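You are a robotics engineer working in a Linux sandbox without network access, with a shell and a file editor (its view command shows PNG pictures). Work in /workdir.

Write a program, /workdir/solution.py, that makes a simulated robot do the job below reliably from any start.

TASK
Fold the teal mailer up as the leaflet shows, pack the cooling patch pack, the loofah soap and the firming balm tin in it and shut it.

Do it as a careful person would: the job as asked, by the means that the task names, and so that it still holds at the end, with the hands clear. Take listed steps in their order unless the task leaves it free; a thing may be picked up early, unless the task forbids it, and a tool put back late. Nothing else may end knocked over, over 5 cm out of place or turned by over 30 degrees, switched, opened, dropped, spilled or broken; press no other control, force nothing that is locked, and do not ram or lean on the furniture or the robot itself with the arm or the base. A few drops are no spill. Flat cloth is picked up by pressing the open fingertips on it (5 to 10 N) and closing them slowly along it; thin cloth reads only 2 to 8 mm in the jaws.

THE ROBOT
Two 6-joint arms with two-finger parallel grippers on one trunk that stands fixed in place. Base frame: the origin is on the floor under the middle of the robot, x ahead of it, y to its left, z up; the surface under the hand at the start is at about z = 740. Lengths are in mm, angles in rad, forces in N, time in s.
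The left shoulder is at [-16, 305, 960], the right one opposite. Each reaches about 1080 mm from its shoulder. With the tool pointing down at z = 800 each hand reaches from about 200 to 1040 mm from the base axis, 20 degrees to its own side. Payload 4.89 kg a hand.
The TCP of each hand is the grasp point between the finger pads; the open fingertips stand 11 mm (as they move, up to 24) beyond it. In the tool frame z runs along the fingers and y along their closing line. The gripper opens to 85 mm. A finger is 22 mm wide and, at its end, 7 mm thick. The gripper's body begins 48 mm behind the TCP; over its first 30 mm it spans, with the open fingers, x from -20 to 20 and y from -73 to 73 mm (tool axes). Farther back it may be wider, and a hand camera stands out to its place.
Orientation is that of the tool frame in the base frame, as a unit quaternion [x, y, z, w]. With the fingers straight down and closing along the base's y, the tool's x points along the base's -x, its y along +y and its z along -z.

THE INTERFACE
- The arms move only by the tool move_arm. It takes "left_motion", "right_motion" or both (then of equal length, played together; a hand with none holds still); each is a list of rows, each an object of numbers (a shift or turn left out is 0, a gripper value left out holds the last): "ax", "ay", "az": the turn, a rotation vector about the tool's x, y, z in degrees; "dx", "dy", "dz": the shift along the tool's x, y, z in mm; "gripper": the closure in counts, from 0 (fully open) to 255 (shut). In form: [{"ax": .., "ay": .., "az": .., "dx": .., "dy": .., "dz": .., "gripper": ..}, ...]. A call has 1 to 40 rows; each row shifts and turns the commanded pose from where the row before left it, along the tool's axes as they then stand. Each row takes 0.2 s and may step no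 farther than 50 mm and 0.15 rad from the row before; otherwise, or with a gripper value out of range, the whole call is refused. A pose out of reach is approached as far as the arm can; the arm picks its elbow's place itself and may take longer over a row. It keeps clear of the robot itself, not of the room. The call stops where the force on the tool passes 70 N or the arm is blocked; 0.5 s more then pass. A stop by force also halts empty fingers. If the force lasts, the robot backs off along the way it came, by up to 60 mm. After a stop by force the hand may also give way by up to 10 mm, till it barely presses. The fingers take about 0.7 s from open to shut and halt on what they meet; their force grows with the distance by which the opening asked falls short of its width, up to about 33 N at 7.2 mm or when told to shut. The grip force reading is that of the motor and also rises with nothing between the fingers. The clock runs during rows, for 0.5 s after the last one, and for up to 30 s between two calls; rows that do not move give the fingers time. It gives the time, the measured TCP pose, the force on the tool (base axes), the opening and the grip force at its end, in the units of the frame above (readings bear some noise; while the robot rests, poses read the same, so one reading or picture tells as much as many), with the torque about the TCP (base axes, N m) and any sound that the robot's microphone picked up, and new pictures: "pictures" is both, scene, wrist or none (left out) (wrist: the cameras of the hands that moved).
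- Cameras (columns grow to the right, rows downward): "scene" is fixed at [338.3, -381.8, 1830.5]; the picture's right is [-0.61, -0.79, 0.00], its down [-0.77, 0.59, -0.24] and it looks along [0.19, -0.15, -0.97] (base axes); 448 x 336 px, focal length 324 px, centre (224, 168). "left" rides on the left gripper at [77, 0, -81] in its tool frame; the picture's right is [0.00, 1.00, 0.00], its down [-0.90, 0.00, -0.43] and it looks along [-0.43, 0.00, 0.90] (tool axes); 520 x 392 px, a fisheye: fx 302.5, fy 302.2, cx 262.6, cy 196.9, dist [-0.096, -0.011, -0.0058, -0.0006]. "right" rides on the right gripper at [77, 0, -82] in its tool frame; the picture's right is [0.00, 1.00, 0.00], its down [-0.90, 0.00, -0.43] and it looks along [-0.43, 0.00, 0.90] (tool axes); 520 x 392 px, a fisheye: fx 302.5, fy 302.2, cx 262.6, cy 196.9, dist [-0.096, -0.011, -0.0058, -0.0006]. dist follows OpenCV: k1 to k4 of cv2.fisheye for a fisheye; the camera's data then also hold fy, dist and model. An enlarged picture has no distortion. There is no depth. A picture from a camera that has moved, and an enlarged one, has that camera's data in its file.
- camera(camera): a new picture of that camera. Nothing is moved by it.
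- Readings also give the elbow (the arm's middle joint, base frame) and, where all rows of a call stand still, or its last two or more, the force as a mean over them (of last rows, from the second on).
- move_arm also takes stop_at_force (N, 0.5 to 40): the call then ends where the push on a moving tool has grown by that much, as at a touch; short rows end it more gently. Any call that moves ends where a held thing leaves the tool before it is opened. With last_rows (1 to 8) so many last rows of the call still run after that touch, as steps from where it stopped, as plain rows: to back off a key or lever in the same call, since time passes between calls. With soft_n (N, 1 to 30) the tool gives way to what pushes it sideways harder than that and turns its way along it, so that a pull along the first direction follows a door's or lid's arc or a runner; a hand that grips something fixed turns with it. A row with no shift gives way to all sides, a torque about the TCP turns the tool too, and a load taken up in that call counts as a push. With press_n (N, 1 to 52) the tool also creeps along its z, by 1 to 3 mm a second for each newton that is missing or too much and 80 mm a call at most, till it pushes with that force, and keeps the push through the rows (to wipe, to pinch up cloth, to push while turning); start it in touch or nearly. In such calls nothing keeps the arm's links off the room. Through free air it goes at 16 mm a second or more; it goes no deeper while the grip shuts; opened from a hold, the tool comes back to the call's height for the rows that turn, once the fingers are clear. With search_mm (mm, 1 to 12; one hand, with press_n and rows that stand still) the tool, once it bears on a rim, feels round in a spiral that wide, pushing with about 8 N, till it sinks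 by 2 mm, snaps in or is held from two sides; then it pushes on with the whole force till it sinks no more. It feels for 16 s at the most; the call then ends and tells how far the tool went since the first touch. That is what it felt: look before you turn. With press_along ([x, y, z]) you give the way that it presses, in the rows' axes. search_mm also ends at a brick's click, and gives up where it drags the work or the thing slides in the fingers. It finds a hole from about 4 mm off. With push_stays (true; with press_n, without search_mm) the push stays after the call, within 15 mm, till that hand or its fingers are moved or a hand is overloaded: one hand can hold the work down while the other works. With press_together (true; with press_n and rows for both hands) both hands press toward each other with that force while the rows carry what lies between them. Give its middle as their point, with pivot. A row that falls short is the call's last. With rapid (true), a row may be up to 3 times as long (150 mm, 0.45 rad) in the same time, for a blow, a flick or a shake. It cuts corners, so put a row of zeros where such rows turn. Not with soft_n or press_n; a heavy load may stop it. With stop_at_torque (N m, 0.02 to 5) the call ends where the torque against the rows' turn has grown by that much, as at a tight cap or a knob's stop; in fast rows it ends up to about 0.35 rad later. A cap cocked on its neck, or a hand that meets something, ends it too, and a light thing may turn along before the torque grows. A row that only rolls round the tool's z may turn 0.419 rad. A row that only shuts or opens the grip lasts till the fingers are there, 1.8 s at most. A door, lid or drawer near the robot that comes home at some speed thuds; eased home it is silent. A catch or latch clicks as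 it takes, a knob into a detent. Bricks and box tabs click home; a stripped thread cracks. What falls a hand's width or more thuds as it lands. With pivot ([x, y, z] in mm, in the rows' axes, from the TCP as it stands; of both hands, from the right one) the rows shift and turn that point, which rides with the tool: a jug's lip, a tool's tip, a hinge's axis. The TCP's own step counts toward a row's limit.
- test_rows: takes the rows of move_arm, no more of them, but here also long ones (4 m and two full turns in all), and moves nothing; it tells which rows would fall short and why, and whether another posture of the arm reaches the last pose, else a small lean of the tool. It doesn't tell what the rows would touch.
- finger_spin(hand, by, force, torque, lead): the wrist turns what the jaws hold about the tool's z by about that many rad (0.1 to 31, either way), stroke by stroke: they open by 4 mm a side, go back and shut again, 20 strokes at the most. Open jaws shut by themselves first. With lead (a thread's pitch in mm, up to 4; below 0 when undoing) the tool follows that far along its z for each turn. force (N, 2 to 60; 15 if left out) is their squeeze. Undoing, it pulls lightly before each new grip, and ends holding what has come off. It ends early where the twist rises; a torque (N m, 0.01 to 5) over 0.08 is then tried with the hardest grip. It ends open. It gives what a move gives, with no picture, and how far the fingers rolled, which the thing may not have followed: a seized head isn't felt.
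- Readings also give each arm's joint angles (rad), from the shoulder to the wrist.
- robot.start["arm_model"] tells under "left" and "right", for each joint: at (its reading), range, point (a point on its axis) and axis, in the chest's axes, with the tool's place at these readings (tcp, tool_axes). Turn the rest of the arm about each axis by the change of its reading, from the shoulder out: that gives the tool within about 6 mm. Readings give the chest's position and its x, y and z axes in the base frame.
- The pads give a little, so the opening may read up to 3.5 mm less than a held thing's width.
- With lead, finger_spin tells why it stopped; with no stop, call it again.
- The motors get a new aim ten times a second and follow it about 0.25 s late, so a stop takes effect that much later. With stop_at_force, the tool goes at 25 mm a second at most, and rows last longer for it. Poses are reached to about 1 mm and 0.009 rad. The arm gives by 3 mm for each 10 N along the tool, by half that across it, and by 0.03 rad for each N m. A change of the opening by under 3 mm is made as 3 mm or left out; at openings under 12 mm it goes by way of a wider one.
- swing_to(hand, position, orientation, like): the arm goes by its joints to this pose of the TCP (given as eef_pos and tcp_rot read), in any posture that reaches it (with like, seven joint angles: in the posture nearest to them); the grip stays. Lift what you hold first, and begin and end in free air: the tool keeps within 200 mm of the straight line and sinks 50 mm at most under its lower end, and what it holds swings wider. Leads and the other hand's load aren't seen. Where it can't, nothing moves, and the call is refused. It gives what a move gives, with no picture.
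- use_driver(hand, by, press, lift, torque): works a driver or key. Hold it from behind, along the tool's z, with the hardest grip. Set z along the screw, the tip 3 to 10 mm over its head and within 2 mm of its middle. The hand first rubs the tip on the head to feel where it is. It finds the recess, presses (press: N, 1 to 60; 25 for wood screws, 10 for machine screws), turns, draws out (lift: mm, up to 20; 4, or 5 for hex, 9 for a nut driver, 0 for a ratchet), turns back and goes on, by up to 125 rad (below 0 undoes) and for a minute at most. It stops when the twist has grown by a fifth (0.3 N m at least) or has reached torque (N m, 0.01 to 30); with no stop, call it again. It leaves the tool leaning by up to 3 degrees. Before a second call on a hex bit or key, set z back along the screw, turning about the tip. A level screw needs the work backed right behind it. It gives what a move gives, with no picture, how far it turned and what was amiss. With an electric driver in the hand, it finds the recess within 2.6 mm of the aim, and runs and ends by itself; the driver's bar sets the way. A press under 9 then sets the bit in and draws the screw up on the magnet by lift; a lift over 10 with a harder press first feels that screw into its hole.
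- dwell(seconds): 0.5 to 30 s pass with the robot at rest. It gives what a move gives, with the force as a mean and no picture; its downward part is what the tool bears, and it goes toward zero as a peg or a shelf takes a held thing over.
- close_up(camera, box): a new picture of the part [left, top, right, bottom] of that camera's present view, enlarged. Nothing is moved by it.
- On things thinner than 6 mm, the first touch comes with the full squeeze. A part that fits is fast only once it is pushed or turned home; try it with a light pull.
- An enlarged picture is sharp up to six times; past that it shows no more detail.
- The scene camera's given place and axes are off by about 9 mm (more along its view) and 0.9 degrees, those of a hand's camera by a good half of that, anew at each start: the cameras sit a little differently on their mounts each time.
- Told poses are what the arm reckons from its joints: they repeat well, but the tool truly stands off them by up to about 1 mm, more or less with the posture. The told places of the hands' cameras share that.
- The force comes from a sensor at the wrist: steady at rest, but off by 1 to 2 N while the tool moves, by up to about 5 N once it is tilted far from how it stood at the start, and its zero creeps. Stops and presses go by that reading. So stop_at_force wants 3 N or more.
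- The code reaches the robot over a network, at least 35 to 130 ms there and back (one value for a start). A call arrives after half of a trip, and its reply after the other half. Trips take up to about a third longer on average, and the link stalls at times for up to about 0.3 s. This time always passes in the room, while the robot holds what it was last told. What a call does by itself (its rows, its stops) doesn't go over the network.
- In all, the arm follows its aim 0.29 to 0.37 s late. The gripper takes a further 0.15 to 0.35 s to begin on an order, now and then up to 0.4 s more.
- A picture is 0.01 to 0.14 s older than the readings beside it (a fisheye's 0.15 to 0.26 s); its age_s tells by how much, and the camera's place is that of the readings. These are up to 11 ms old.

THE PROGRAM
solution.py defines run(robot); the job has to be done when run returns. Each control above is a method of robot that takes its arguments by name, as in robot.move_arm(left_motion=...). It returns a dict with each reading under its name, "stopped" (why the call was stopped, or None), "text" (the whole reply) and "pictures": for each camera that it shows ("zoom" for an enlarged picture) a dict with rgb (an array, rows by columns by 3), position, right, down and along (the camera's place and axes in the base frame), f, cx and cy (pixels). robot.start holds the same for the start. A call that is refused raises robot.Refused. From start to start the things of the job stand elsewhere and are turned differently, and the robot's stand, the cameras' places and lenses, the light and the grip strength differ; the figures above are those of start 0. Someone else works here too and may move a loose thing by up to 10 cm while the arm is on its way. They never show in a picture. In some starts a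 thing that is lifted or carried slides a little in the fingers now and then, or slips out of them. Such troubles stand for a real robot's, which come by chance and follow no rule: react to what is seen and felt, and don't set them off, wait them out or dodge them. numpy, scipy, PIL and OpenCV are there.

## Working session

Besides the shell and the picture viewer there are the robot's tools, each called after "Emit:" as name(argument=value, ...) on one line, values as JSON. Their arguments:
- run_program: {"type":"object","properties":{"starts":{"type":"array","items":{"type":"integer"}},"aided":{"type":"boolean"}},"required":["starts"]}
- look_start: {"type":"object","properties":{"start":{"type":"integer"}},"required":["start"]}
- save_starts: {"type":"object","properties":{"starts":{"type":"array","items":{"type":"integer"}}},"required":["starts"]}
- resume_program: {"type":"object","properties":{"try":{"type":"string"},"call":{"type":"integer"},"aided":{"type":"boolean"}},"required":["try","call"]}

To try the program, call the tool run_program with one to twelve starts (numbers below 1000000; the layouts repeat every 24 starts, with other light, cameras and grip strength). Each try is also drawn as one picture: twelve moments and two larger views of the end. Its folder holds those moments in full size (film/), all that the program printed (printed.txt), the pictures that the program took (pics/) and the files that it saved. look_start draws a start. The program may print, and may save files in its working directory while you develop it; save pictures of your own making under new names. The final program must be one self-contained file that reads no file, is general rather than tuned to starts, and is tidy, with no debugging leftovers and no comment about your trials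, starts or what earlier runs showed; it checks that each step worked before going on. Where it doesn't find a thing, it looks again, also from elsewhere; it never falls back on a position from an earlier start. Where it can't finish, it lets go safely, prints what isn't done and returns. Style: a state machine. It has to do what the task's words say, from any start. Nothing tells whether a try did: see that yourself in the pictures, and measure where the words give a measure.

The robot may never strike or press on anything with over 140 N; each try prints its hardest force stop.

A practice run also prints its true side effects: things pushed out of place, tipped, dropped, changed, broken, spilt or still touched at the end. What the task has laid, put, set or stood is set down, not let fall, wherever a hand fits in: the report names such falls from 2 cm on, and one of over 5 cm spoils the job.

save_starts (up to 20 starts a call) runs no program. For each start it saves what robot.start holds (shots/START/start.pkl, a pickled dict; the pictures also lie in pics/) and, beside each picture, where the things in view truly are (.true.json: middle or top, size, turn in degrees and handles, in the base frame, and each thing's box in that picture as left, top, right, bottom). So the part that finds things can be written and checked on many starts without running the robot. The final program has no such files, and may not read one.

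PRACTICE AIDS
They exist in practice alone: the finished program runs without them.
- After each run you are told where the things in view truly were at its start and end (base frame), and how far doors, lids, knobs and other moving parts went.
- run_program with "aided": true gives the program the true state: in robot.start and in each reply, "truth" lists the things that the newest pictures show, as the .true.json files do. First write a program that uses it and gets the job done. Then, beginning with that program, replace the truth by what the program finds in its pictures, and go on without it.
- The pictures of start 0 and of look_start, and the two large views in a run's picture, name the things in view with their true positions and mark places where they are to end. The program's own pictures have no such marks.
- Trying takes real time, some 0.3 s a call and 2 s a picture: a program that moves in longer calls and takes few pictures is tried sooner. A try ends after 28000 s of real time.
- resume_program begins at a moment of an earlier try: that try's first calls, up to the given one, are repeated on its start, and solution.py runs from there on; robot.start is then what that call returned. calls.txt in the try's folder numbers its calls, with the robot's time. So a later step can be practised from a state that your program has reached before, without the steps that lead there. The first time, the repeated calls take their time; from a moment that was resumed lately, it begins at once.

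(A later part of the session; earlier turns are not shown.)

```bash
cd /workdir && cat runs/073_start163/printed.txt && tail -40 runs/073_start163/calls.txt | cut -c1-220 && ls runs/073_start163/pics | tail -20
```

```text
Setback while trying to slide the blank to the table's edge: the fingertip caught on something
Not done: move the mailer clear of the table's edge; fold the four ears in; roll both sides over till they lock; pack the goods; fold the lid's wings in; bend the flap; shut the lid
172 402.4 s move_arm
173 402.4 s camera
174 402.5 s camera
175 404.6 s move_arm
176 406.6 s move_arm
177 408.3 s move_arm
178 411.5 s move_arm
179 415.5 s move_arm
180 420.1 s dwell
181 423.8 s move_arm
182 425.1 s move_arm
183 426.1 s move_arm
184 428.1 s move_arm
185 428.1 s camera
186 428.2 s camera
187 431.4 s move_arm
188 433.4 s move_arm
189 435.0 s move_arm
190 439.1 s move_arm
191 443.1 s move_arm
192 447.6 s dwell
193 451.3 s move_arm
194 452.6 s move_arm
195 453.6 s move_arm
196 455.6 s move_arm
197 455.7 s camera
198 455.7 s camera
199 458.1 s move_arm
200 461.0 s move_arm
201 462.4 s move_arm
202 464.8 s move_arm
203 467.0 s move_arm
204 469.3 s move_arm
205 470.3 s move_arm
206 471.9 s move_arm
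207 473.4 s move_arm
208 474.2 s move_arm
209 476.2 s move_arm
210 477.6 s move_arm
211 478.9 s move_arm
187_left.json
187_left.png
188_right.json
188_right.png
200_left.json
200_left.png
201_right.json
201_right.png
211_left.json
211_left.png
212_right.json
212_right.png
224_left.json
224_left.png
225_right.json
225_right.png
237_left.json
237_left.png
238_right.json
238_right.png
```

View /workdir/runs/073_start163/film.png

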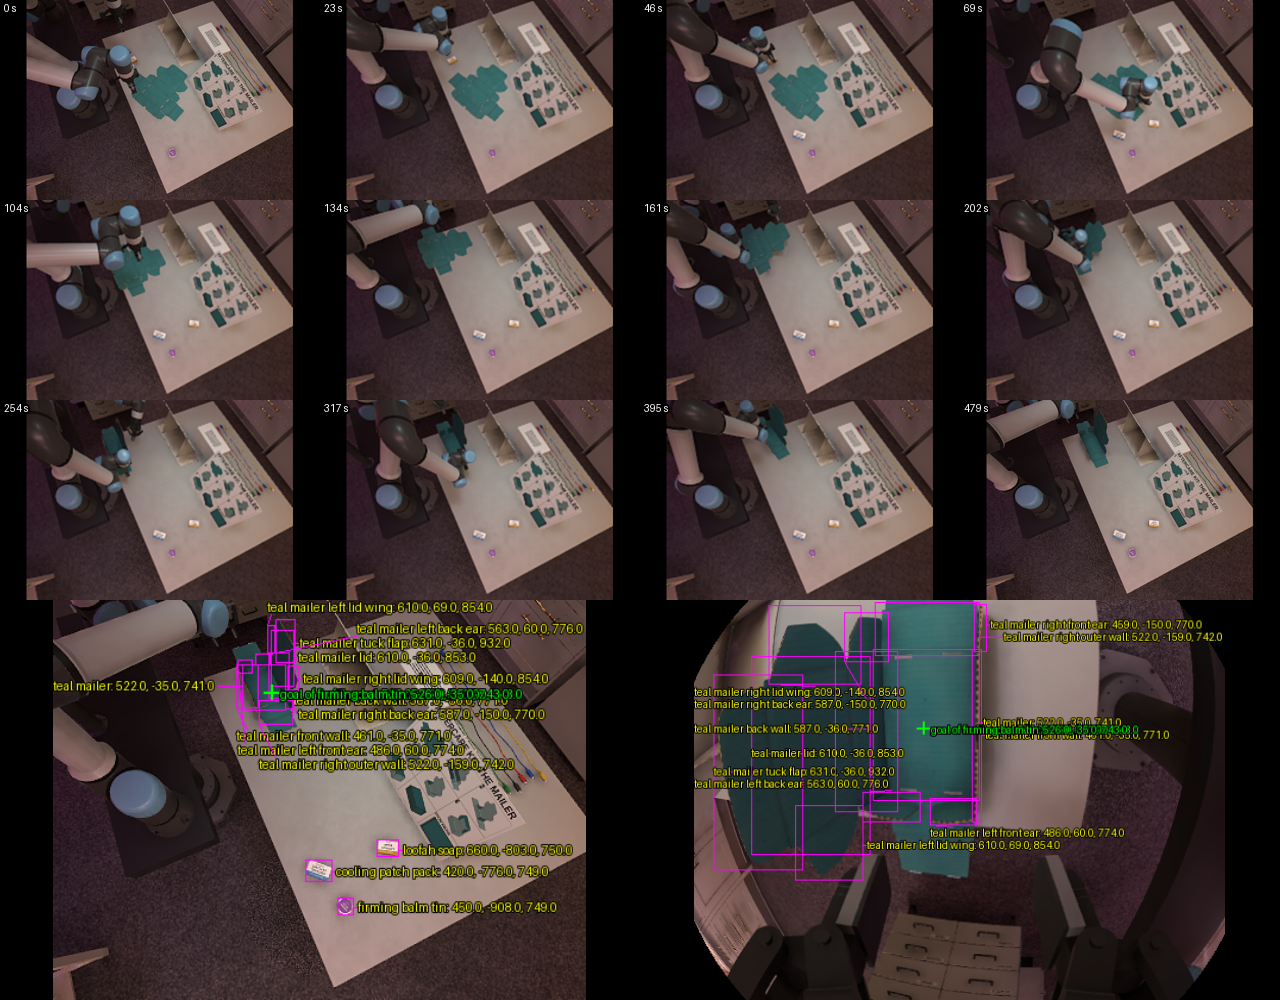

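```bash
cd /workdir && cat src/f_job.py
```

```text
# ---------------------------------------------------------------- the job
class State(Enum):
    """The steps in their order: what each is for, and how often it may be entered."""
    SURVEY = "find the mailer, the table and the goods", 4
    CLEAR = "clear the way for the blank", 14
    SLIDE = "slide the blank to the table's edge", 26
    LIFT_BACK = "lift the back wall", 7
    FRONT_WALL = "fold the front wall up", 4
    BACK_WALL = "fold the back wall up", 4
    DRAG = "move the mailer clear of the table's edge", 5
    EARS = "fold the four ears in", 7
    SIDES = "roll both sides over till they lock", 7
    PACK = "pack the goods", 22
    WINGS = "fold the lid's wings in", 8
    FLAP = "bend the flap", 4
    LID = "shut the lid", 5
    DONE = "", 1


CLEARANCE = 320.0              # from the blank's middle to what must stay out of the way


class Job:
    """Each state first looks, goes on to the next if its work is seen to be done, and else does a piece of it."""

    def __init__(self, robot):
        self.robot, self.arms = robot, Arms(robot)
        self.left, self.right = self.arms.both
        self.mounts = {name: np.zeros(6) for name in ("scene", "left", "right")}
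        self.goods = goods()
        self.box = self.at_edge = self.at_work = None
        self.unsure = []           # creases that were worked on since the last look
        self.inspected = None      # the count of moves at that look
        self.locked = set()        # sides whose tabs have clicked home
        self.fast = {}             # the angles of the creases that these hold
        self.load = None           # the hand that holds a good, and that good
        self.home = False          # whether the lid was felt to go all the way down

    def run(self, state=State.SURVEY):
        entries = Counter()
        while state is not State.DONE and entries[state] < state.value[1]:
            entries[state] += 1
            try:
                state = getattr(self, state.name.lower())()
            except (Setback, self.robot.Refused) as why:
                print(f"Setback while trying to {state.value[0]}: {why}")
                self.back_off()
        self.back_off()
        undone = [later.value[0] for later in list(State)[list(State).index(state):-1]]
        print("Not done: " + "; ".join(undone) if undone else "The mailer is folded, packed and shut.")
        for good in self.goods:
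            if good.hidden:
                print(f"The {good.name} was let go in the box, but could be made out neither there nor on the table.")

    def back_off(self):
        """Sets down what is held, lets go and raises both hands."""
        for hand in self.arms.both:
            hand.sync()
            for step in (self.unload, self.withdraw):
                try:
                    step(hand)
                except (Setback, self.robot.Refused):
                    hand.sync()

    def unload(self, hand):
        if self.load and self.load[0] is hand:
            good, self.load = self.load[1], None
            good.place = Frame((*hand.tip[:2], TABLE_Z), good.place.yaw)
            if self.holds(hand):
                hand.touch((TABLE_Z - hand.tip[2]) * UP)

    def withdraw(self, hand):
        if hand.tip[2] < TABLE_Z + 240:
            hand.set_grip(min(OPEN, hand.read("grip_width") + 20))
            hand.move([drawn_back((hand.tip, hand.rot), 70)], step=20)
            hand.shift((TABLE_Z + 260 - hand.tip[2]) * UP)

    # -------- looking
    def view(self, name):
        return View(name, self.arms.note(self.robot.camera(camera=name))["pictures"][name], self.mounts[name])

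    def look(self, paths):
        """The views of these hands' cameras, once they have come to rest at the ends of their paths."""
        self.arms.move({hand: path + path[-1:] * 2 for hand, path in paths.items()})
        return [self.view(hand.name) for hand in paths]

    def make_way(self, hand):
        """Sends the other hand out of this one's way."""
        other = self.arms.on(-hand.side)
        if np.linalg.norm(other.tip - at_rest(other)[0]) > 20:
            other.move([at_rest(other)])

    def sight(self, hand, target, distance, swung=0.0):
        pose = easy_sighting(hand, target, distance, swung)
        return self.look({hand: [pose]}) if pose else []

    def accept(self, box, least):
        """Takes a fit over if at least so many points of its edges, and most of them, agree with the pictures."""
        if box.agreeing < least or box.agreement < 0.55:
            return False
        self.box, self.unsure = box, []
        return True

    def see_blank(self, views, mounts=False):
        rough = views and (find_blank(views) or find_blank(views + [self.view("scene")]))
        if not (rough and self.accept(rough.fitted(views, {}, mounts=mounts), 80)):
            self.box = rough or find_blank([self.view("scene")]) or self.box
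            raise Setback("the blank isn't where it was")

    def calibrate(self, hand):
        """Finds how the hand's camera truly sits, from views of the flat blank from three sides."""
        self.make_way(hand)
        views = [view for swung in (-50, 50, 0) for view in self.sight(hand, self.box.point(0, 55, 0), 330, swung)]
        self.see_blank(views, mounts=True)
        self.mounts[hand.name] = views[0].mount
        return views

    def recognise(self, views, least):
        """Follows the mailer's place and creases into these views; tells whether it is seen well."""
        doubts = {name: 12.0 if name in self.unsure else 4.0 if self.box.angles[name] > 15 else 1.5
                  for name in CREASES if name not in self.fast}
        box = self.box.fitted(views, doubts)
        if box.agreement < 0.8 or box.agreeing < 1.5 * least:
            box = max(box, self.box.searched(views).fitted(views, doubts), key=lambda fit: fit.agreeing)
        for name in self.unsure:
            other = box.scanned(views, name)
            if abs(other.angles[name] - box.angles[name]) > 8:
                box = other.fitted(views, doubts)
        return self.accept(box, least)

    def inspect(self):
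        """The mailer as both hands see it from their perches, or failing that from beside them."""
        for swung in (0, -15, 15):
            if self.inspected == self.arms.moves:
                break
            views = self.look({hand: [perch(self.box, hand, swung)] for hand in self.arms.both})
            if self.recognise(views, 130):
                self.inspected = self.arms.moves
            else:
                self.box = self.box.searched(views + [self.view("scene")])
        if self.inspected != self.arms.moves:
            raise Setback("the mailer doesn't look as it should")
        return self.box

    def astray(self, by):
        """Whether the mailer stands farther than this from where it is worked on."""
        return (np.linalg.norm(self.at_work.origin - self.box.origin) > by
                or abs(wrap(self.at_work.yaw - self.box.yaw)) > by / 3.6)

    def expect(self, angles):
        self.box, self.unsure = self.box.bent(angles), self.unsure + list(angles)

    def spot(self, good, views):
        """Takes a good's place from the view that is nearest to it."""
        seen = [(np.linalg.norm(view.position - place.origin), place) for view in views
                if (place := good.spotted(view, self.arms.table))]
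        if seen:
            good.place = min(seen, key=lambda sighted: sighted[0])[1]
        return bool(seen)

    def strayed(self, good, view):
        """Whether a good is seen far from where it was thought to lie; if so, that is its place from now on."""
        place = good.spotted(view, self.arms.table)
        if not place or np.linalg.norm(place.origin - good.place.origin) < 50:
            return False
        good.place, good.parked = place, False
        return True

    def found(self, good):
        """Looks along the table till the good is seen."""
        for x in (950, 250, 600, 1100, 100):
            target = self.arms.table.point(x, 220, 0)
            hand = min(self.arms.both, key=lambda hand: np.linalg.norm(hand.axis - target))
            self.make_way(hand)
            hand.move([at_rest(hand)])
            if self.spot(good, self.sight(hand, target, 430)):
                return True
        return False

    def search_for(self, good):
        if not self.found(good):
            raise Setback(f"the {good.name} isn't seen")

    # -------- handling the goods
    @staticmethod
    def holds(hand):
        return hand.read("grip_width") > hand.width + 1.0

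    def fetch(self, hand, good, leans=ANY_LEAN):
        """Picks a good up from the table. Returns the tool's lean and the fingertips' height over the good's foot."""
        for _ in range(4):
            view, = self.look({hand: [eyeing(*grasp_of(good, hand, leans)[:2])]})
            was = good.place
            if not self.spot(good, [view]):
                self.withdraw(hand)
                self.search_for(good)
                raise Setback(f"the {good.name} wasn't where it had been seen")
            off = np.linalg.norm(good.place.origin - was.origin)
            if off > 40:
                raise Setback(f"the {good.name} lies elsewhere now")
            if off < 12 and abs(wrap(good.place.yaw - was.yaw, 180)) < 12:
                break
        else:
            raise Setback(f"the {good.name} isn't seen clearly")
        frame, lean, _ = grasp_of(good, hand, leans)
        height = 4 + TIP_HALF[0] * sin(abs(lean))
        grasp = frame.pose((0, 0, height), tool(0, -lean))
        hand.move([drawn_back(grasp, 60), (grasp[0] + 20 * UP, None)], good.width + 28, step=25)
        if hand.touch(-20 * UP, force=6, step=4):
            raise Setback(f"the fingers met something on their way round the {good.name}")
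        hand.set_grip(good.width - 3.5)
        self.load = hand, good
        if abs(hand.read("grip_width") - good.width) > 3:
            raise Setback(f"the {good.name} doesn't sit square in the jaws")
        hand.shift(32 * UP, step=16, carrying=True)
        return lean, height

    def set_down(self, hand, good, pose, opening, highest):
        """Lowers the held good from just above this pose till it stands, and lets go; not if it stands too high."""
        hand.touch((pose[0][2] - 5 - hand.tip[2]) * UP, step=3)
        if not self.holds(hand):
            raise Setback(f"the {good.name} slipped from the jaws")
        if hand.tip[2] > pose[0][2] + highest:
            return False
        self.load = None
        hand.set_grip(good.width + opening)
        hand.shift(75 * UP, step=20)
        return True

    def clearance(self, point):
        """How far a point is from where the blank has to go and, to the side, from where it is worked on."""
        start, end = self.box.point(0, 55, 0), self.at_edge.point(0, 55, 0)
        way = [start + t * (end - start) for t in span(0.3, 1, 0.1)]
        return min(np.linalg.norm(np.array(way) - point, axis=1).min(), abs(self.at_work.local(point)[0]))

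    def parking(self, good):
        """The hand that is to move a good out of the way, and the frame in which it sets it down."""
        def side_of(point):
            return self.arms.on(self.at_work.local(point)[0])

        def merit(choice):
            hand, spot = choice
            (_, lean, ease), point = grasps[hand], spot.origin
            reach = abs(flat(point - side_of(point).axis))         # of the hand that will pack it
            others = min(np.linalg.norm(other.place.origin - point) for other in self.goods if other is not good)
            margins = [self.clearance(point) - CLEARANCE, others - 110, 900 - reach,
                       reach - 350 - (WRIST + 90) * sin(good.leans[0]),
                       gap_to_blank(np.array(flat(self.box.local(point)))) - 70]
            margins += [hand.ease(point + t * (good.place.origin - point) + 40 * UP, spot.rot @ tool(0, -lean))
                        for t in (0, 0.3, 0.6)]
            return min(*margins, 30) + 2 * min(ease, 10) - abs(lean) / 4 - np.linalg.norm(point - good.place.origin) / 20

        grasps = {hand: grasp_of(good, hand) for hand in self.arms.both}
        points = [self.arms.table.point(x, depth, 0) for x in range(60, 1141, 30) for depth in range(70, 371, 30)]
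        return max(((hand, Frame(point, np.angle(flat(point - hand.axis), deg=True) - 90))
                    for hand in self.arms.both for point in points
                    if not self.locked or hand is side_of(point) is side_of(good.place.origin)), key=merit)

    def park(self, good):
        hand, spot = self.parking(good)
        self.make_way(hand)
        lean, height = self.fetch(hand, good)
        pose = spot.pose((0, 0, height), tool(0, -lean))
        hand.move([(pose[0] + up * UP, pose[1]) for up in (32, 22)], step=30, carrying=True)
        if not self.set_down(hand, good, pose, 25, 12):
            raise Setback(f"something lies where the {good.name} was to go")
        good.place, good.parked = Frame(spot.origin, spot.yaw + 90), True

    # -------- the states: getting ready
    def survey(self):
        views = [self.view(name) for name in self.mounts]
        self.box = find_blank(views)
        self.arms.table = self.box and find_table(views, self.box.point(0, 55, 0))
        if not self.arms.table:
            self.arms.move({hand: [at_rest(hand)] for hand in self.arms.both})
            raise Setback("the blank or the table isn't seen")
        views = views[1:] + self.calibrate(self.right)
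        near = edge_station(self.arms).point(100, -12, 0)
        views += self.look({self.right: [sighting(near, self.arms.table.yaw, 20, 330)]})
        self.arms.table = fit_table(self.arms.table, views[-1:], near)
        if not self.arms.table:
            raise Setback("the table's edge isn't seen")
        self.at_edge = edge_station(self.arms)
        self.at_work = work_station(self.arms, self.at_edge)
        for good in self.goods:
            if not self.spot(good, views):
                self.search_for(good)
        return State.CLEAR

    def clear(self):
        for good in self.goods:
            if self.clearance(good.place.origin) < CLEARANCE and not good.parked:
                self.park(good)
                return State.CLEAR
        return State.SLIDE

    def slider(self):
        return Slider(self.arms, [good.place.origin for good in self.goods], self.at_edge)

    def slide(self):
        self.make_way(self.right)
        views = self.sight(self.right, self.box.point(0, 55, 0), 350)
        self.see_blank(views)
        if sum(self.strayed(good, views[0]) for good in self.goods):
            return State.CLEAR
        slider = self.slider()
        miss = slider.miss(flat(self.box.origin), heading(self.box.yaw))
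        push = slider.plan(self.box, 4) if miss > 7 else None
        if push is None and miss < 14:
            if not self.mounts["left"].any():
                self.calibrate(self.left)
            return State.LIFT_BACK
< truncated lines 315-387 >
...2, 105, 7)], step=25)
        left.move([behind_wall(box, 105, 200), behind_wall(box, 105)], step=15)
        left.move([behind_wall(box, a) for a in span(105, 130, 8)] + [behind_wall(box, 149, 40.5)], step=7)
        self.arms.wait(8)
        outside = shifted(behind_wall(box, 68), box, (0, 55, 0))
        left.move([behind_wall(box, a) for a in span(140, 76, 12)] + [outside], step=20)
        left.move([shifted(outside, box, (-200, 0, 110)), beside(box, -1)])
        right.unpin()
        return State.BACK_WALL

    def drag(self):
        box, goal, hand = self.inspect(), self.at_work, self.right
        if not self.astray(18):
            return State.EARS
        turned, wall = wrap(goal.yaw - box.yaw), box.angles["front wall"]
        self.left.move([beside(box, -1)])
        grip = on_front_wall(box, 1, wall, 0, 0)
        hand.move([drawn_back(grip, 80)], 45)
        hand.move([grip], step=25)
        hand.set_grip(SHUT)
        if hand.read("grip_width") < 1.2:
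            raise Setback("the front wall isn't in the jaws")
        way = [Frame(box.origin + t * (goal.origin - box.origin), box.yaw + t * turned) for t in span(0, 1, 0.25)]
        self.arms.move({hand: [on_front_wall(frame, 1, wall, 0, 0, lift=1) for frame in way]}, step=15, angle=4)
        self.box = Mailer(goal.origin, goal.yaw, box.angles)
        hand.set_grip(35)
        hand.move([drawn_back((hand.tip, hand.rot), 80)])
        return State.DRAG

    def ears(self):
        box = self.inspect()
        if self.astray(50):
            return State.DRAG
        for name, side in SIDES.items():
            ends = {f"{name} {end} ear": y for end, y in (("front", -1), ("back", 1))
                    if box.angles[f"{name} {end} ear"] < 55}
            if ends:
                break
        else:
            return State.SIDES
        worker, holder = self.arms.on(side), self.arms.on(-side)
        worker.move([beside(box, side)], SHUT)
        holder.pin(on_side(box, -side), 25)
        for ear, end in ends.items():
            self.expect({ear: 78})
            first = on_ear(box, side, end, 0, 16)
            worker.move([drawn_back(first, 90), first])
            worker.move([on_ear(box, side, end, a) for a in span(-10, 142, 10)], step=10)
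            self.arms.wait(4)
            worker.move([on_ear(box, side, end, a) for a in span(142, 60, 16)]
                        + [drawn_back(on_ear(box, side, end, 60), 110)], step=25)
        holder.unpin()
        return State.EARS

    def sides(self):
        box = self.inspect()
        if self.astray(50):
            return State.DRAG
        self.locked = {name for name in self.locked if box.angles[f"{name} outer wall"] > 70}
        name = next((name for name in ("right", "left") if name not in self.locked), None)
        if name is None:
            if not self.fast:
                self.seat_sides(box)
            return State.PACK
        if box.angles[f"{name} outer wall"] > 25:
            raise Setback(f"the {name} side is left half rolled")
        side = SIDES[name]
        worker, holder = self.arms.on(side), self.arms.on(-side)
        self.expect({f"{name} outer wall": 90, f"{name} wall top": 90, f"{name} inner wall": 90})
        self.box = self.box.bent({"front wall": 88, "back wall": 88, f"{name} front ear": 90, f"{name} back ear": 90})
        self.roll_over(box, side, worker, holder)
        if not self.locked:
            self.square_back(box, holder)
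        if self.lock(box, side, worker, holder):
            self.locked.add(name)
            self.unsure = [f"{name} outer wall"]
        worker.set_grip(30)
        worker.move([drawn_back((worker.tip, worker.rot), 110)])
        return State.SIDES

    def roll_over(self, box, side, worker, holder):
        """One hand lifts the mailer by its front wall; the other gets under a side, raises it and bends it in."""
        wall, under = box.angles["front wall"], under_side(box, side, 8)
        outside, grip = shifted(under, box, (45 * side, 0, 0)), on_front_wall(box, -side, wall)
        way = [beside(box, side), shifted(outside, box, 70 * UP), outside]
        self.arms.move({holder: [drawn_back(grip, 90)], worker: way}, {holder: 45, worker: SHUT})
        holder.move([grip], step=25)
        holder.set_grip(SHUT)
        if holder.read("grip_width") < 1.2:
            raise Setback("the front wall isn't in the jaws")
        holder.move([on_front_wall(box, -side, wall, lean=32, lift=25)], step=10, carrying=True)
        worker.move([under], step=15)
        holder.move([on_front_wall(box, -side, 88, lift=lift) for lift in (10, -4)], step=12, carrying=True)
        worker.move([under_side(box, side, a) for a in span(8, 100, 7)]
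                    + [over_side(box, side, a) for a in span(15, 55, 10)], step=15)
        worker.move([astride_side(box, side, *at) for at in ((56, 84, 0), (50, 82, 66))], step=4)
        worker.move([astride_side(box, side, *at) for at in ((46, 56, 66), (46, 42, 56), (48, 33, 48), (66, 28, 30))],
                    step=5)
        holder.set_grip(35)
        holder.move([drawn_back((holder.tip, holder.rot), 100)])

    def square_back(self, box, hand):
        """Pushes the flap forward: a back wall that leans out holds its ear up into the side's top."""
        behind = HALF_DEPTH + 205 / np.tan(np.radians(box.angles["back wall"] - 5)) + 26
        hand.move([shifted(at_flap(box, hand.side, 0, 265), box, (120 * hand.side, 0, 0)),
                   at_flap(box, hand.side, behind, 265), at_flap(box, hand.side, behind, 205)], SHUT)
        hand.move([at_flap(box, hand.side, 43, 205)], step=8)
        hand.move([at_flap(box, hand.side, y, z) for y, z in ((100, 215), (100, 265), (10, 265))])

    def lock(self, box, side, worker, holder):
        """Pinches the side's walls together and presses on its top till both tabs click into their slots.

        The tabs scrape over the floor on their way, and ride on a little each time that the pinch is eased."""
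        def pinch():
            worker.set_grip(SHUT, rows=8)
            width = worker.read("grip_width")
            worker.set_grip(12.5, rows=7)
            if width < 6:
                raise Setback("the side's walls aren't in the jaws")
            return width

        self.arms.clicks = 0
        for z in (15, 12, 19):
            worker.move([astride_side(box, side, *at) for at in ((64, z + 7, 32), (72, z, 24), (84, z, 12.5))], step=3)
            if any(pinch() < 16 for _ in range(3)):
                break
        holder.move([shifted(pressing_top(box, side, 150), box, (-45 * side, -12, 0)), pressing_top(box, side, 85)], SHUT)
        for z in (54, 51, 48, 45, 45, 42):
            holder.move([pressing_top(box, side, 72), pressing_top(box, side, z)], step=3)
            pinch()
            holder.move([pressing_top(box, side, 80)], step=8)
            if self.arms.clicks >= 2:
                break
            pinch()
        holder.move([shifted(pressing_top(box, side, 115), box, (-25 * side, -12, 0)),
                     box.pose((-100 * side, -25, 170), tool(-30 * side))])
        return self.arms.clicks >= 2

    def seat_sides(self, box):
        """Presses the tabs of both locked sides all the way into their slots."""
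        self.fast = {crease: 89.5 for crease in CREASES if "wall" in crease or "ear" in crease}
        self.box = box.bent(self.fast)
        for hand in (self.right, self.left):
            hand.pin(seating_top(box, hand.side), 36)
            hand.unpin()
            hand.move([beside(box, hand.side)])

    # -------- the states: packing
    def look_inside(self, hand):
        """Finds the box from above. Returns the goods that are seen in it."""
        self.make_way(hand)
        over, from_afar = over_box(self.box), hand.tip[2] > TABLE_Z + 220
        view, = self.look({hand: [shifted(over, self.box, 100 * UP)] * int(from_afar) + [over]})
        if not self.recognise([view], 35):
            hand.move([at_rest(hand)])
            self.inspect()
            raise Setback("the box wasn't where it had been seen")
        seen = []
        for good in self.goods:
            place = good.fitted(view, self.box.origin, TABLE_Z + CARD, reach=70)
            if place and (np.abs(self.box.local(place.origin)[:2]) < (SIDE_X, HALF_DEPTH)).all():
                good.place, good.inside, good.hidden = place, True, False
                seen.append(good)
        return seen

    def pack(self):
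        hand = min(self.arms.both, key=lambda hand: np.linalg.norm(hand.tip - self.box.origin) - hand.side * 20)
        seen = self.look_inside(hand)
        for good in self.goods:
            if not good.inside:
                self.put_in(good, hand)
            elif good not in seen and not good.hidden:      # if it isn't on the table, it lies askew or under another
                hand.move([at_rest(hand)])
                good.inside = good.hidden = not self.found(good)
            elif good in seen and good.end and good.pushes and self.box.local(good.place.origin)[0] / good.end < 0.96:
                self.nudge(good, hand)
            else:
                continue
            return State.PACK
        return State.WINGS

    def berth(self, good):
        """The last good goes into the middle of the gap between the others, with room for a finger by the pack."""
        if good.end:
            return good.berth
        tin, pack = (self.box.local(other.place.origin)[0] for other in self.goods[:2])
        return np.clip((pack + tin) / 2 + 6, -18, 18), good.berth[1]

    def put_in(self, good, looker):
        """Carries a good low round the lid and over a side of the box; one that lies awkwardly is first moved."""
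        box, (x, y) = self.box, self.berth(good)
        here = box.local(good.place.origin)
        hand = self.arms.on(here[0])
        side = hand.side
        looker.move([beside(box, looker.side)])
        if grasp_of(good, hand, good.leans)[2] < 0:
            self.park(good)
            return self.back_off()
        self.make_way(hand)
        lean, height = self.fetch(hand, good, good.leans)
        rot, floor = tool(0, -lean), height + CARD
        gate = (240 * side, -30, height + 32)
        way = [box.pose(point, rot) for point in (gate, (175 * side, -30, floor + 75), (x, y / 3, floor + 75))]
        hand.move([box.pose((gate[0], max(here[1], gate[1]), gate[2]), rot), way[0]], step=30, carrying=True)
        good.inside = True
        hand.move(way[1:], step=30, carrying=True)
        hand.move([box.pose((x, y / 3, floor + 45), rot), box.pose((x, y, floor + 27), rot)], step=12, carrying=True)
        good.place = Frame(box.point(x, y, 0), box.yaw + 90)
        if not self.set_down(hand, good, box.pose((x, y, floor), rot), 4, 22):
            hand.move(way[::-1], step=20, carrying=True)
            good.inside = False
            raise Setback(f"the {good.name} met something in the box")

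    def nudge(self, good, hand):
        """Pushes a good along the floor of the box to its end."""
        good.pushes -= 1
        x, y, _ = self.box.local(good.place.origin)
        way, rot = np.sign(good.end), tool(0, -good.leans[0])
        behind = way * (good.width / 2 + TIP_HALF[1])
        start = x - behind - 6 * way
        hand.move([self.box.pose((start, y / 3, 85), rot)], SHUT)
        hand.move([self.box.pose((start, y, 30), rot)], step=20)
        if not hand.touch(-18 * UP, step=4):
            hand.move([self.box.pose((good.end - behind + back * way, y, 12), rot) for back in (1, -3)], step=6)
        hand.move([self.box.pose((self.box.local(hand.tip)[0], y / 3, 90), rot)])

    # -------- the states: shutting
    def wings(self):
        box = self.inspect()
        if self.astray(50):
            return State.DRAG
        name = next((name for name in ("right", "left") if box.angles[f"{name} wing"] < 83), None)
        if name is None:
            return State.FLAP
        side, now = SIDES[name], box.angles[f"{name} wing"]
        worker, holder = self.arms.on(side), self.arms.on(-side)
        self.expect({f"{name} wing": 89})
        first, last = on_wing(box, side, 0, 18), 165 if now < 60 else 173
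        worker.move([beside(box, side)], SHUT)
        holder.pin(on_wall_top(box, -side), 30)
        worker.move([drawn_back(first, 70), first])
        worker.move([on_wing(box, side, a) for a in span(-10, last, 10)], step=10)
        self.arms.wait(4)
        worker.move([on_wing(box, side, a) for a in span(last, 70, 16)] + [drawn_back(on_wing(box, side, 70), 110)],
                    step=25)
        holder.unpin()
        return State.WINGS

    def flap(self):
        """Bent only so far that it still presses on the front wall: that is what holds the lid shut."""
        box, left = self.inspect(), self.left
        if box.angles["flap"] > 25:
            return State.LID
        self.expect({"flap": 44})
        self.right.pin(on_wall_top(box, 1), 30)
        left.move([box.pose((-130, 10, 260), tool(-10, 0, -90)), on_flap(box, 0, 0, 85)], 45)
        left.move([on_flap(box, 0, 0, 14)], step=25)
        left.set_grip(SHUT)
        left.move([on_flap(box, -18 * t, 90 * t, 14) for t in span(0, 1, 0.07)], step=15)
        self.arms.wait(3)
        left.move([on_flap(box, -18 * t, 45 + 45 * t, 14) for t in span(1, 0, 0.2)], step=15)
        left.set_grip(30)
        left.move([on_flap(box, 0, 45, 85)])
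        self.right.unpin()
        return State.FLAP

    def lid(self):
        """The open jaws hold the flap bent while they bring it down behind the front wall; one finger ends it."""
        box, left = self.inspect(), self.left
        now = box.angles["lid"] + box.angles["back wall"] - 90
        if now > 86 and self.home:
            return State.DONE
        if now < 40 and min(box.angles["left wing"], box.angles["right wing"]) < 81:
            return State.WINGS
        self.expect({"lid": 90, "flap": 90})
        self.right.pin(on_wall_top(box, 1), 30)
        if now < 60:
            above = astride_flap(box, now, 25, now / 3, 38, 25)
            left.move([(above[0] + 45 * UP, *above[1:]), above])
            left.move([astride_flap(box, now, a, now / 3, 38, np.interp(a, (25, 90, 105), (25, 8, 0)))
                       for a in span(25, 105, 8)], step=8)
            left.move([tucking_flap(box, a) for a in span(now, 56, 4)], step=6)
            if left.move([tucking_flap(box, a) for a in span(56, 70, 3)], step=4, stop_at_force=20):
                raise Setback("the flap doesn't go in")
        else:
            left.move([drawn_back(on_lid(box, 73, 15, 62), 70)], 62)
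        way = [on_lid(box, 73, 15, 62), on_lid(box, 79, 5, 68), on_lid(box, 90, 0, 68), on_lid(box, 91, 0, 68, 2)]
        left.move(way, step=6, stop_at_force=20)
        self.arms.wait(3)
        self.home = left.measured()[0][2] < way[-2][0][2] + 4
        left.set_grip(OPEN)
        left.unpin()
        self.right.unpin()
        return State.LID


def run(robot):
    Job(robot).run()
```

```bash
cd /workdir && ls runs/073_start163/pics | grep png | tr '\n' ' '; echo; sed -n 110,215p runs/073_start163/calls.txt | awk '{printf "%s:%s:%s ", $1,$2,$4}'; echo; sed -n 310,392p src/f_job.py; cat src/z_dev.py; cat build.py
```

```text
000_left.png 000_right.png 000_scene.png 001_scene.png 002_left.png 003_right.png 007_right.png 009_right.png 012_right.png 014_right.png 017_right.png 030_right.png 044_right.png 052_right.png 063_right.png 071_right.png 079_right.png 083_left.png 085_left.png 087_left.png 090_left.png 091_right.png 106_left.png 107_right.png 121_left.png 122_right.png 139_left.png 140_right.png 150_left.png 151_right.png 169_left.png 170_right.png 187_left.png 188_right.png 200_left.png 201_right.png 211_left.png 212_right.png 224_left.png 225_right.png 237_left.png 238_right.png 
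110:265.3:camera 111:267.6:move_arm 112:269.2:move_arm 113:270.7:move_arm 114:273.1:move_arm 115:276.1:move_arm 116:278.4:move_arm 117:279.4:move_arm 118:281.8:move_arm 119:281.9:camera 120:281.9:camera 121:284.1:move_arm 122:286.1:move_arm 123:287.7:move_arm 124:290.9:move_arm 125:295.0:move_arm 126:299.5:dwell 127:303.2:move_arm 128:305.2:move_arm 129:309.2:move_arm 130:313.8:dwell 131:316.6:move_arm 132:317.8:move_arm 133:318.9:move_arm 134:320.9:move_arm 135:320.9:camera 136:321.0:camera 137:323.3:move_arm 138:326.1:move_arm 139:327.8:move_arm 140:331.1:move_arm 141:335.2:move_arm 142:339.7:dwell 143:343.4:move_arm 144:345.4:move_arm 145:349.4:move_arm 146:354.0:dwell 147:356.8:move_arm 148:358.0:move_arm 149:359.1:move_arm 150:361.1:move_arm 151:361.1:camera 152:361.2:camera 153:363.3:move_arm 154:365.3:move_arm 155:366.9:move_arm 156:370.2:move_arm 157:375.1:move_arm 158:379.6:dwell 159:382.4:move_arm 160:383.8:move_arm 161:384.9:move_arm 162:386.9:move_arm 163:386.9:camera 164:387.0:camera 165:389.4:move_arm 166:391.2:move_arm 167:392.6:move_arm 168:395.1:move_arm 169:396.5:move_arm 170:398.7:move_arm 171:399.7:move_arm 172:402.4:move_arm 173:402.4:camera 174:402.5:camera 175:404.6:move_arm 176:406.6:move_arm 177:408.3:move_arm 178:411.5:move_arm 179:415.5:move_arm 180:420.1:dwell 181:423.8:move_arm 182:425.1:move_arm 183:426.1:move_arm 184:428.1:move_arm 185:428.1:camera 186:428.2:camera 187:431.4:move_arm 188:433.4:move_arm 189:435.0:move_arm 190:439.1:move_arm 191:443.1:move_arm 192:447.6:dwell 193:451.3:move_arm 194:452.6:move_arm 195:453.6:move_arm 196:455.6:move_arm 197:455.7:camera 198:455.7:camera 199:458.1:move_arm 200:461.0:move_arm 201:462.4:move_arm 202:464.8:move_arm 203:467.0:move_arm 204:469.3:move_arm 205:470.3:move_arm 206:471.9:move_arm 207:473.4:move_arm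 208:474.2:move_arm 209:476.2:move_arm 210:477.6:move_arm 211:478.9:move_arm 
        push = slider.plan(self.box, 4) if miss > 7 else None
        if push is None and miss < 14:
            if not self.mounts["left"].any():
                self.calibrate(self.left)
            return State.LIFT_BACK
        if push is None:
            self.park(min(self.goods, key=lambda good: np.linalg.norm(good.place.origin - self.box.origin)))
            return State.SLIDE
        landing, way, yaws = slider.finger_path(self.box, *push)
        hand = min(self.arms.both, key=lambda hand: (not slider.in_reach(hand, way).all(), abs(way[0] - flat(hand.axis))))
        home = flat(hand.axis) - way[len(way) // 2]
        lean = home / abs(home) * np.clip((np.abs(way - flat(hand.axis)).max() - 820) / 5, 0, 22)
        spins = yaws + 90 + 180 * np.round((np.angle(-home, deg=True) - yaws.mean() - 90) / 180)
        rots = [attitude((lean.real, lean.imag), spin) for spin in spins]
        self.make_way(hand)
        hand.move([(solid(landing, 80), rots[0]), (solid(landing, 12), None)], SHUT)
        hand.touch(-18 * UP)
        height = hand.tip[2] - TABLE_Z + 0.3
        if hand.move([(solid(place, height), rot) for place, rot in zip(way, rots)], step=12, stop_at_force=12):
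            raise Setback("the fingertip caught on something")
        back = way[-1] + 5 * (way[-2] - way[-1]) / abs(way[-2] - way[-1])
        hand.move([(solid(back, height), None), (solid(back, 110), None)])
        hand.sync()
        self.box = Mailer(solid(way[-1] - heading(yaws[-1]) * slider.strokes[push[0]][0], 0), yaws[-1])
        return State.SLIDE

    # -------- the states: folding
    def lift_back(self):
        """Pressing the overhanging front wall tips the flap up; a finger goes under it and raises the back."""
        box, left, right = self.inspect(), self.left, self.right
        if box.angles["back wall"] > 25:
            return State.FRONT_WALL
        if self.slider().miss(flat(box.origin), heading(box.yaw)) > 17:
            return State.SLIDE
        self.expect({"back wall": 39})
        press, under = on_overhang(box), behind_lid(box, 10)
        lever = -self.arms.table.local(press[0])[1] - TIP_HALF[1]
        outside = shifted(under, box, (-100, 0, 10))
        self.arms.move({left: [shifted(outside, box, 80 * UP), outside],
                        right: [shifted(press, box, 80 * UP), shifted(press, box, 8 * UP)]}, {left: SHUT, right: SHUT})
        right.move([shifted(press, box, -(0.42 * lever + 1.5) * UP)], step=4)
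        left.move([under], step=25)
        right.move([shifted(press, box, 5 * UP)], step=4)
        right.pin(on_base(box), 30)
        left.move([behind_lid(box, a) for a in (*span(10, 100, 6), *span(100, 42, 8))], step=25)
        left.move([drawn_back(behind_lid(box, 42), 70), beside(box, -1)])
        right.unpin()
        return State.LIFT_BACK

    def front_wall(self):
        box, left, right = self.inspect(), self.left, self.right
        if box.angles["front wall"] > 68:
            return State.BACK_WALL
        if self.arms.table.local(box.origin)[1] > OVERHANG_DEPTH + 22:
            raise Setback("the front wall no longer sticks out over the table's edge")
        now = box.angles["front wall"]
        self.expect({"front wall": 82})
        outside = shifted(under_front(box, max(now - 10, 0)), box, (0, -13, 0))
        left.move([shifted(outside, box, 100 * UP)], SHUT)
        right.pin(behind_front(box), 45)
        left.move([outside], step=25)
        left.move([under_front(box, a) for a in span(max(now - 10, 0) - 6, 144, 6)], step=8)
        self.arms.wait(7)
        left.move([under_front(box, a) for a in span(144, 66, 8)] + [(box.point(-32, -120, 100), None)], step=12)
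        right.unpin()
        return State.FRONT_WALL

    def back_wall(self):
        """The finger raises it by the flap, slides down to it and bends it so far that it springs back to upright."""
        box, left, right = self.inspect(), self.left, self.right
        now = box.angles["back wall"]
        if now > 76:
            return State.DRAG
        self.expect({"back wall": 82, "lid": box.angles["lid"]})
        left.move([beside(box, -1), box.pose((-220, 120, 200), tool(-35))], SHUT)
        right.pin(on_side(box, 1, 165), 35)
        left.move([drawn_back(behind_lid(box, now - 15), 70)])
        left.move([behind_lid(box, a) for a in span(now - 22, 105, 7)], step=25)
        left.move([behind_wall(box, 105, 200), behind_wall(box, 105)], step=15)
        left.move([behind_wall(box, a) for a in span(105, 130, 8)] + [behind_wall(box, 149, 40.5)], step=7)
        self.arms.wait(8)
        outside = shifted(behind_wall(box, 68), box, (0, 55, 0))
        left.move([behind_wall(box, a) for a in span(140, 76, 12)] + [outside], step=20)


# ---------------------------------------------------------------- dev logging (not in the final file)
import pickle, json, traceback, time
np.set_printoptions(precision=1, suppress=True, linewidth=200)
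TRUE = {'flap': 'tuck flap', 'left wing': 'left lid wing', 'right wing': 'right lid wing'}
RESUME = None
say = print
def print(*a, **k):
    with open('log.txt', 'a') as f: say(*a, file=f, **k)
    if str(a[0]).startswith(('Not done', 'The mailer')): say(*a)
STOP_AT = None
class Counting:
    def __init__(s, robot): s._r = robot; s.n = 0; s.T = {}; s.start = robot.start; s.Refused = robot.Refused; s.take(robot.start)
    def take(s, r):
        for t in r.get('truth') or []: s.T[t['name'].replace('teal mailer ', '')] = t
    def __getattr__(s, k):
        f = getattr(s._r, k)
        def g(**kw):
            s.n += 1; r = f(**kw); s.take(r)
            if r.get('stopped') and 'as much as was asked' not in r['stopped']: print(f'   #{s.n} STOP', r['stopped'][:110])
            if r.get('stopped') and kw.get('stop_at_force') == 12: print(f'   #{s.n} CAUGHT', r['stopped'][:60], len(kw.get('left_motion') or kw.get('right_motion')), *[(np.array(r[h + '_wrist_force']), np.array(r[h + '_eef_pos'])) for h in ('left', 'right') if h + '_motion' in kw])
            for l in r.get('text', '').split('\n'):
                if any(w in l.lower() for w in ('heard', 'out of reach')): print(f'   #{s.n} TXT', l[:160])
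            for h in ('left', 'right'):
                F = np.array(r.get(h + '_wrist_force', [0, 0, 0]))
                if np.linalg.norm(F[:2]) > 16 or np.linalg.norm(F) > 50: print(f'   #{s.n} FORCE', h, F)
            return r
        return g
def peek(tag, *hands):
    J = JOB
    for h in hands: J.robot.T.clear() if h is hands[0] else None; J.robot.camera(camera=h.name)
    T = J.robot.T; m = T.get('teal mailer')
    print(f'  #{J.robot.n}', tag, ' '.join(f"{h.name[0]}:{J.box.local(h.measured()[0])} w{h.read('grip_width'):.1f} g{h.read('grip_force'):.0f} F{h.force() @ J.box.rot}" for h in hands),
          m and f"box {J.box.local(m['centre'])} {wrap(m['yaw'] - J.box.yaw):.0f}", ' '.join(f"{short(k)}{T[TRUE.get(k, k)]['now']:.0f}" for k in PEEK if TRUE.get(k, k) in T), 'clicks', J.arms.clicks)
PEEK = ['left wall top', 'left inner wall', 'right wall top', 'right inner wall']
def short(k): return ''.join(w[0] for w in k.split()).upper() + ('i' if k.endswith('wing') else '')
class DevJob(Job):
    def save(s, kind, **what):
        pickle.dump(dict(truth=dict(s.robot.T), **what), open(f'{kind}_{s.robot.n:03d}.pkl', 'wb'))
    def report(s, tag):
        b, T = s.box, s.robot.T; m = T.get('teal mailer')
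        line = f"  #{s.robot.n} {tag} at {b.origin[:2]} {b.yaw:.1f} n={b.agreeing} {b.agreement:.2f}"
        if m: line += f" err {(b.origin[:2]-m['centre'][:2])@b.rot[:2,:2]} {wrap(b.yaw-m['yaw']):.1f}"
        for k in [k for k in CREASES if k not in s.fast]:
            e, t = b.angles.get(k, 0), T.get(TRUE.get(k, k), {}).get('now')
            if abs(e) > 3 or abs(t or 0) > 3: line += f" {short(k)}{e:.0f}" + ('' if t is None else f"/{t:.0f}")
        print(line)
    def accept(s, box, least):
        old, s.box = s.box, box; s.report('see'); s.box = old
        ok = Job.accept(s, box, least)
        if not ok: print('  REJECTED')
        return ok
    def recognise(s, views, least):
        s.save('rec', views=[(v.name, v.picture, v.mount) for v in views], box=(s.box.origin, s.box.yaw, s.box.angles), unsure=s.unsure)
        return Job.recognise(s, views, least)
    def calibrate(s, hand):
        v = Job.calibrate(s, hand); print('  mount', hand.name, np.round(s.mounts[hand.name], 2).tolist(), len(v))
        s.save('cal', views=[(w.name, w.picture, w.mount) for w in v]); return v
    def lock(s, *a):
        w = a[2]; old = w.set_grip; ws = []
        def sg(width, rows=5):
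            r = old(width, rows)
            if width == SHUT: ws.append(f"{w.read('grip_width'):.0f}" + '*' * s.arms.clicks)
            return r
        w.set_grip = sg
        try: r = Job.lock(s, *a)
        finally: del w.set_grip
        print('  lock', r, *ws); return r
    def seat_sides(s, box):
        peek('before seat', *s.arms.both); Job.seat_sides(s, box); peek('after seat', *s.arms.both)
    def memory(s, state):
        fr = lambda f: f and [round(float(v), 2) for v in (*f.origin, f.yaw)]
        return dict(state=state, n=s.robot.n, mounts={k: np.round(v, 3).tolist() for k, v in s.mounts.items()}, table=fr(s.arms.table), edge=fr(s.at_edge),
                    work=fr(s.at_work), box=fr(s.box), angles=s.box and {k: round(float(v), 1) for k, v in s.box.angles.items()}, unsure=s.unsure, locked=sorted(s.locked), fast=s.fast,
                    goods={g.colour: (fr(g.place), g.parked, bool(g.inside), g.pushes) for g in s.goods}, widths=[h.width for h in s.arms.both])
    def recall(s, m):
        s.robot.n = m['n']; s.mounts = {k: np.array(v) for k, v in m['mounts'].items()}
        s.arms.table = Frame(m['table'][:3], m['table'][3]); s.at_edge = Mailer(m['edge'][:3], m['edge'][3]); s.at_work = Mailer(m['work'][:3], m['work'][3])
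        s.box = Mailer(m['box'][:3], m['box'][3], m['angles']); s.unsure = m['unsure']; s.locked = set(m['locked'])
        s.fast = m.get('fast', {})
        if isinstance(m['goods'], list): m['goods'] = dict(zip(('blue', 'purple', 'yellow'), m['goods']))
        for g in s.goods: p, *rest = m['goods'][g.colour]; g.place = Frame(p[:3], p[3]); g.parked, g.inside, g.pushes = rest
        for h, w in zip(s.arms.both, m['widths']): h.width = w
        return State[m['state']]
def wrapped(name):
    def state(s):
        if STOP_AT == name: raise SystemExit
        print(f"#{s.robot.n} t={s.arms.last['clock']:.0f} {name}")
        open('memory.txt', 'a').write(json.dumps(s.memory(name)) + '\n')
        return getattr(Job, name.lower())(s)
    return state
for st in list(State)[:-1]: setattr(DevJob, st.name.lower(), wrapped(st.name))
_fit = Good.fitted
def good_fitted(g, view, near, floor=TABLE_Z, reach=55):
    f = _fit(g, view, near, floor, reach); t = JOB.robot.T.get(g.name)
    if not f and floor > TABLE_Z and not (t and (np.abs(JOB.box.local(t['centre'])[:2]) < (93, 56)).all()): return f
    JOB.save('good' + g.colour, views=[(view.name, view.picture, view.mount)], near=near, floor=floor, name=g.name)
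    print(f"  #{JOB.robot.n} {g.colour}", f and (JOB.box.local(f.origin)[:2] if floor > TABLE_Z else f.origin[:2]), f and round(wrap(f.yaw - JOB.box.yaw * (floor > TABLE_Z))),
          *(['err', f.origin[:2] - t['centre'][:2], 0 if g.is_round else round(wrap(f.yaw - t['yaw'])), 'z', t['centre'][2]] if f and t else []))
    return f
Good.fitted = good_fitted
def run(robot):
    global JOB
    JOB = DevJob(Counting(robot))
    try: JOB.run(JOB.recall(RESUME) if RESUME else State.SURVEY)
    except SystemExit: pass
    print('cpu', round(time.process_time()))
#!/usr/bin/env python3
"""build.py [final] [resume RUN N] [stop STATE] [extra FILE]"""
import sys,glob,json
a=sys.argv[1:]
s=''.join(open(f).read() for f in sorted(glob.glob('/workdir/src/[a-y]_*.py')))
if 'final' not in a:
    s+=open('/workdir/src/z_dev.py').read()
    if 'resume' in a:
        run,n=a[a.index('resume')+1:][:2]
        m=[json.loads(l) for f in glob.glob(f'/workdir/runs/{run}*/**/memory.txt',recursive=True) for l in open(f)]
        m=[x for x in m if x['n']==int(n)][0]; s+=f'RESUME = {m!r}\n'; print(m['state'])
    if 'stop' in a: s+=f"STOP_AT = {a[a.index('stop')+1]!r}\n"
    if 'extra' in a: s+=open(a[a.index('extra')+1]).read()
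open('/workdir/solution.py','w').write(s); compile(s,'solution.py','exec'); print(len(s.split('\n')),'lines')
```

```bash
cd /workdir && grep -n "def work_station" -A32 src/*.py | cut -d- -f3- | head -70; grep -n "def edge_station" -A25 src/*.py | cut -d- -f3- | head -40; cat mont.py
```

```text
src/e_poses.py:221:def work_station(arms, first):
    """Where both hands get at the mailer from its sides; as near its first station as may be."""
    table = arms.table

    def merit(box):
        pins = min(table.local(box.point(135 * side, 0, 0))[:2].min() for side in (-1, 1))
        corners = min(table.local(box.point(SIDE_X * side, -HALF_DEPTH, 0))[:2].min() for side in (-1, 1))
        poses = [(hand, pose) for hand in arms.both for pose in (
            shifted(under_side(box, hand.side, 8), box, (45 * hand.side, 0, 0)),
            pressing_top(box, -hand.side, 85), on_ear(box, hand.side, -1, 0), over_box(box),
            drawn_back(on_ear(box, hand.side, 1, 0, 16), 90), drawn_back(on_wing(box, hand.side, 0, 18), 70))]
        poses.append((arms.left, at_flap(box, -1, 130, 265)))
        trunk = on_flap(box, -18, 90, 14)
        margin = min(room(poses), 2 * pins - 20, 2 * corners - 20, drawn_back(trunk, WRIST)[0][0] - 220, 65)
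        return margin - np.linalg.norm(box.origin - first.origin) / 30 - abs(box.yaw - first.yaw) / 5

    x, walls = table.local(first.origin)[0], {"front wall": 80, "back wall": 80}
    return max((Mailer(table.point(x + along, depth, 0), table.yaw + turned, walls) for along in range(-40, 161, 20)
                for depth in range(100, 261, 20) for turned in range(-40, 1, 8)), key=merit)
src/e_poses.py:206:def edge_station(arms):
    """Where the blank lies, its front wall over the table's edge, while both long walls are folded."""
    table = arms.table

    def merit(box):
        left = [shifted(behind_lid(box, 10), box, (-100, 0, 10)), behind_lid(box, 60), behind_lid(box, 135),
                under_front(box, 0), behind_wall(box, 68), perch(box, arms.left), beside(box, -1)]
        right = [on_overhang(box), on_base(box), on_side(box, 1, 165), perch(box, arms.right)]
        poses = [(arms.left, pose) for pose in left] + [(arms.right, pose) for pose in right]
        x = table.local(box.origin)[0]
        return min(room(poses), 2 * (x - 120), 100) + x / 1000

    return max((Mailer(table.point(x, OVERHANG_DEPTH, 0), table.yaw) for x in range(130, 800, 10)), key=merit)


def work_station(arms, first):
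    """Where both hands get at the mailer from its sides; as near its first station as may be."""
    table = arms.table

    def merit(box):
        pins = min(table.local(box.point(135 * side, 0, 0))[:2].min() for side in (-1, 1))
        corners = min(table.local(box.point(SIDE_X * side, -HALF_DEPTH, 0))[:2].min() for side in (-1, 1))
        poses = [(hand, pose) for hand in arms.both for pose in (
            shifted(under_side(box, hand.side, 8), box, (45 * hand.side, 0, 0)),
            pressing_top(box, -hand.side, 85), on_ear(box, hand.side, -1, 0), over_box(box),
            drawn_back(on_ear(box, hand.side, 1, 0, 16), 90), drawn_back(on_wing(box, hand.side, 0, 18), 70))]
import sys,glob
from PIL import Image
def mont(fs,cols=3,out='/tmp/m.png',scale=1.0):
    ims=[Image.open(f).convert('RGB') for f in fs]
    ims=[i.resize((int(i.width*scale),int(i.height*scale))) for i in ims]
    w=max(i.width for i in ims); h=max(i.height for i in ims)
    W=Image.new('RGB',(w*min(cols,len(ims)),h*((len(ims)+cols-1)//cols)))
    for k,i in enumerate(ims): W.paste(i,((k%cols)*w,(k//cols)*h))
    W.save(out)
if __name__=='__main__':
    mont(sys.argv[3:],int(sys.argv[1]),scale=float(sys.argv[2]))
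```

```bash
cd /workdir/runs/073_start163/pics && python3 /workdir/mont.py 4 0.75 150_left.png 151_right.png 169_left.png 170_right.png 187_left.png 188_right.png 200_left.png 201_right.png 211_left.png 212_right.png 224_left.png 225_right.png 237_left.png 238_right.png 139_left.png 140_right.png; cat 169_left.json | head -50
```

```text
{"position": [470.9, 191.2, 1048.2], "right": [0.9657, 0.2596, 0.0025], "down": [0.1653, -0.6223, 0.7651], "along": [0.2002, -0.7384, -0.6439], "f": 302.5, "cx": 262.6, "cy": 196.9, "fy": 302.2, "dist": [-0.096, -0.011, -0.0058, -0.0006], "model": "fisheye", "age_s": 0.175}
```

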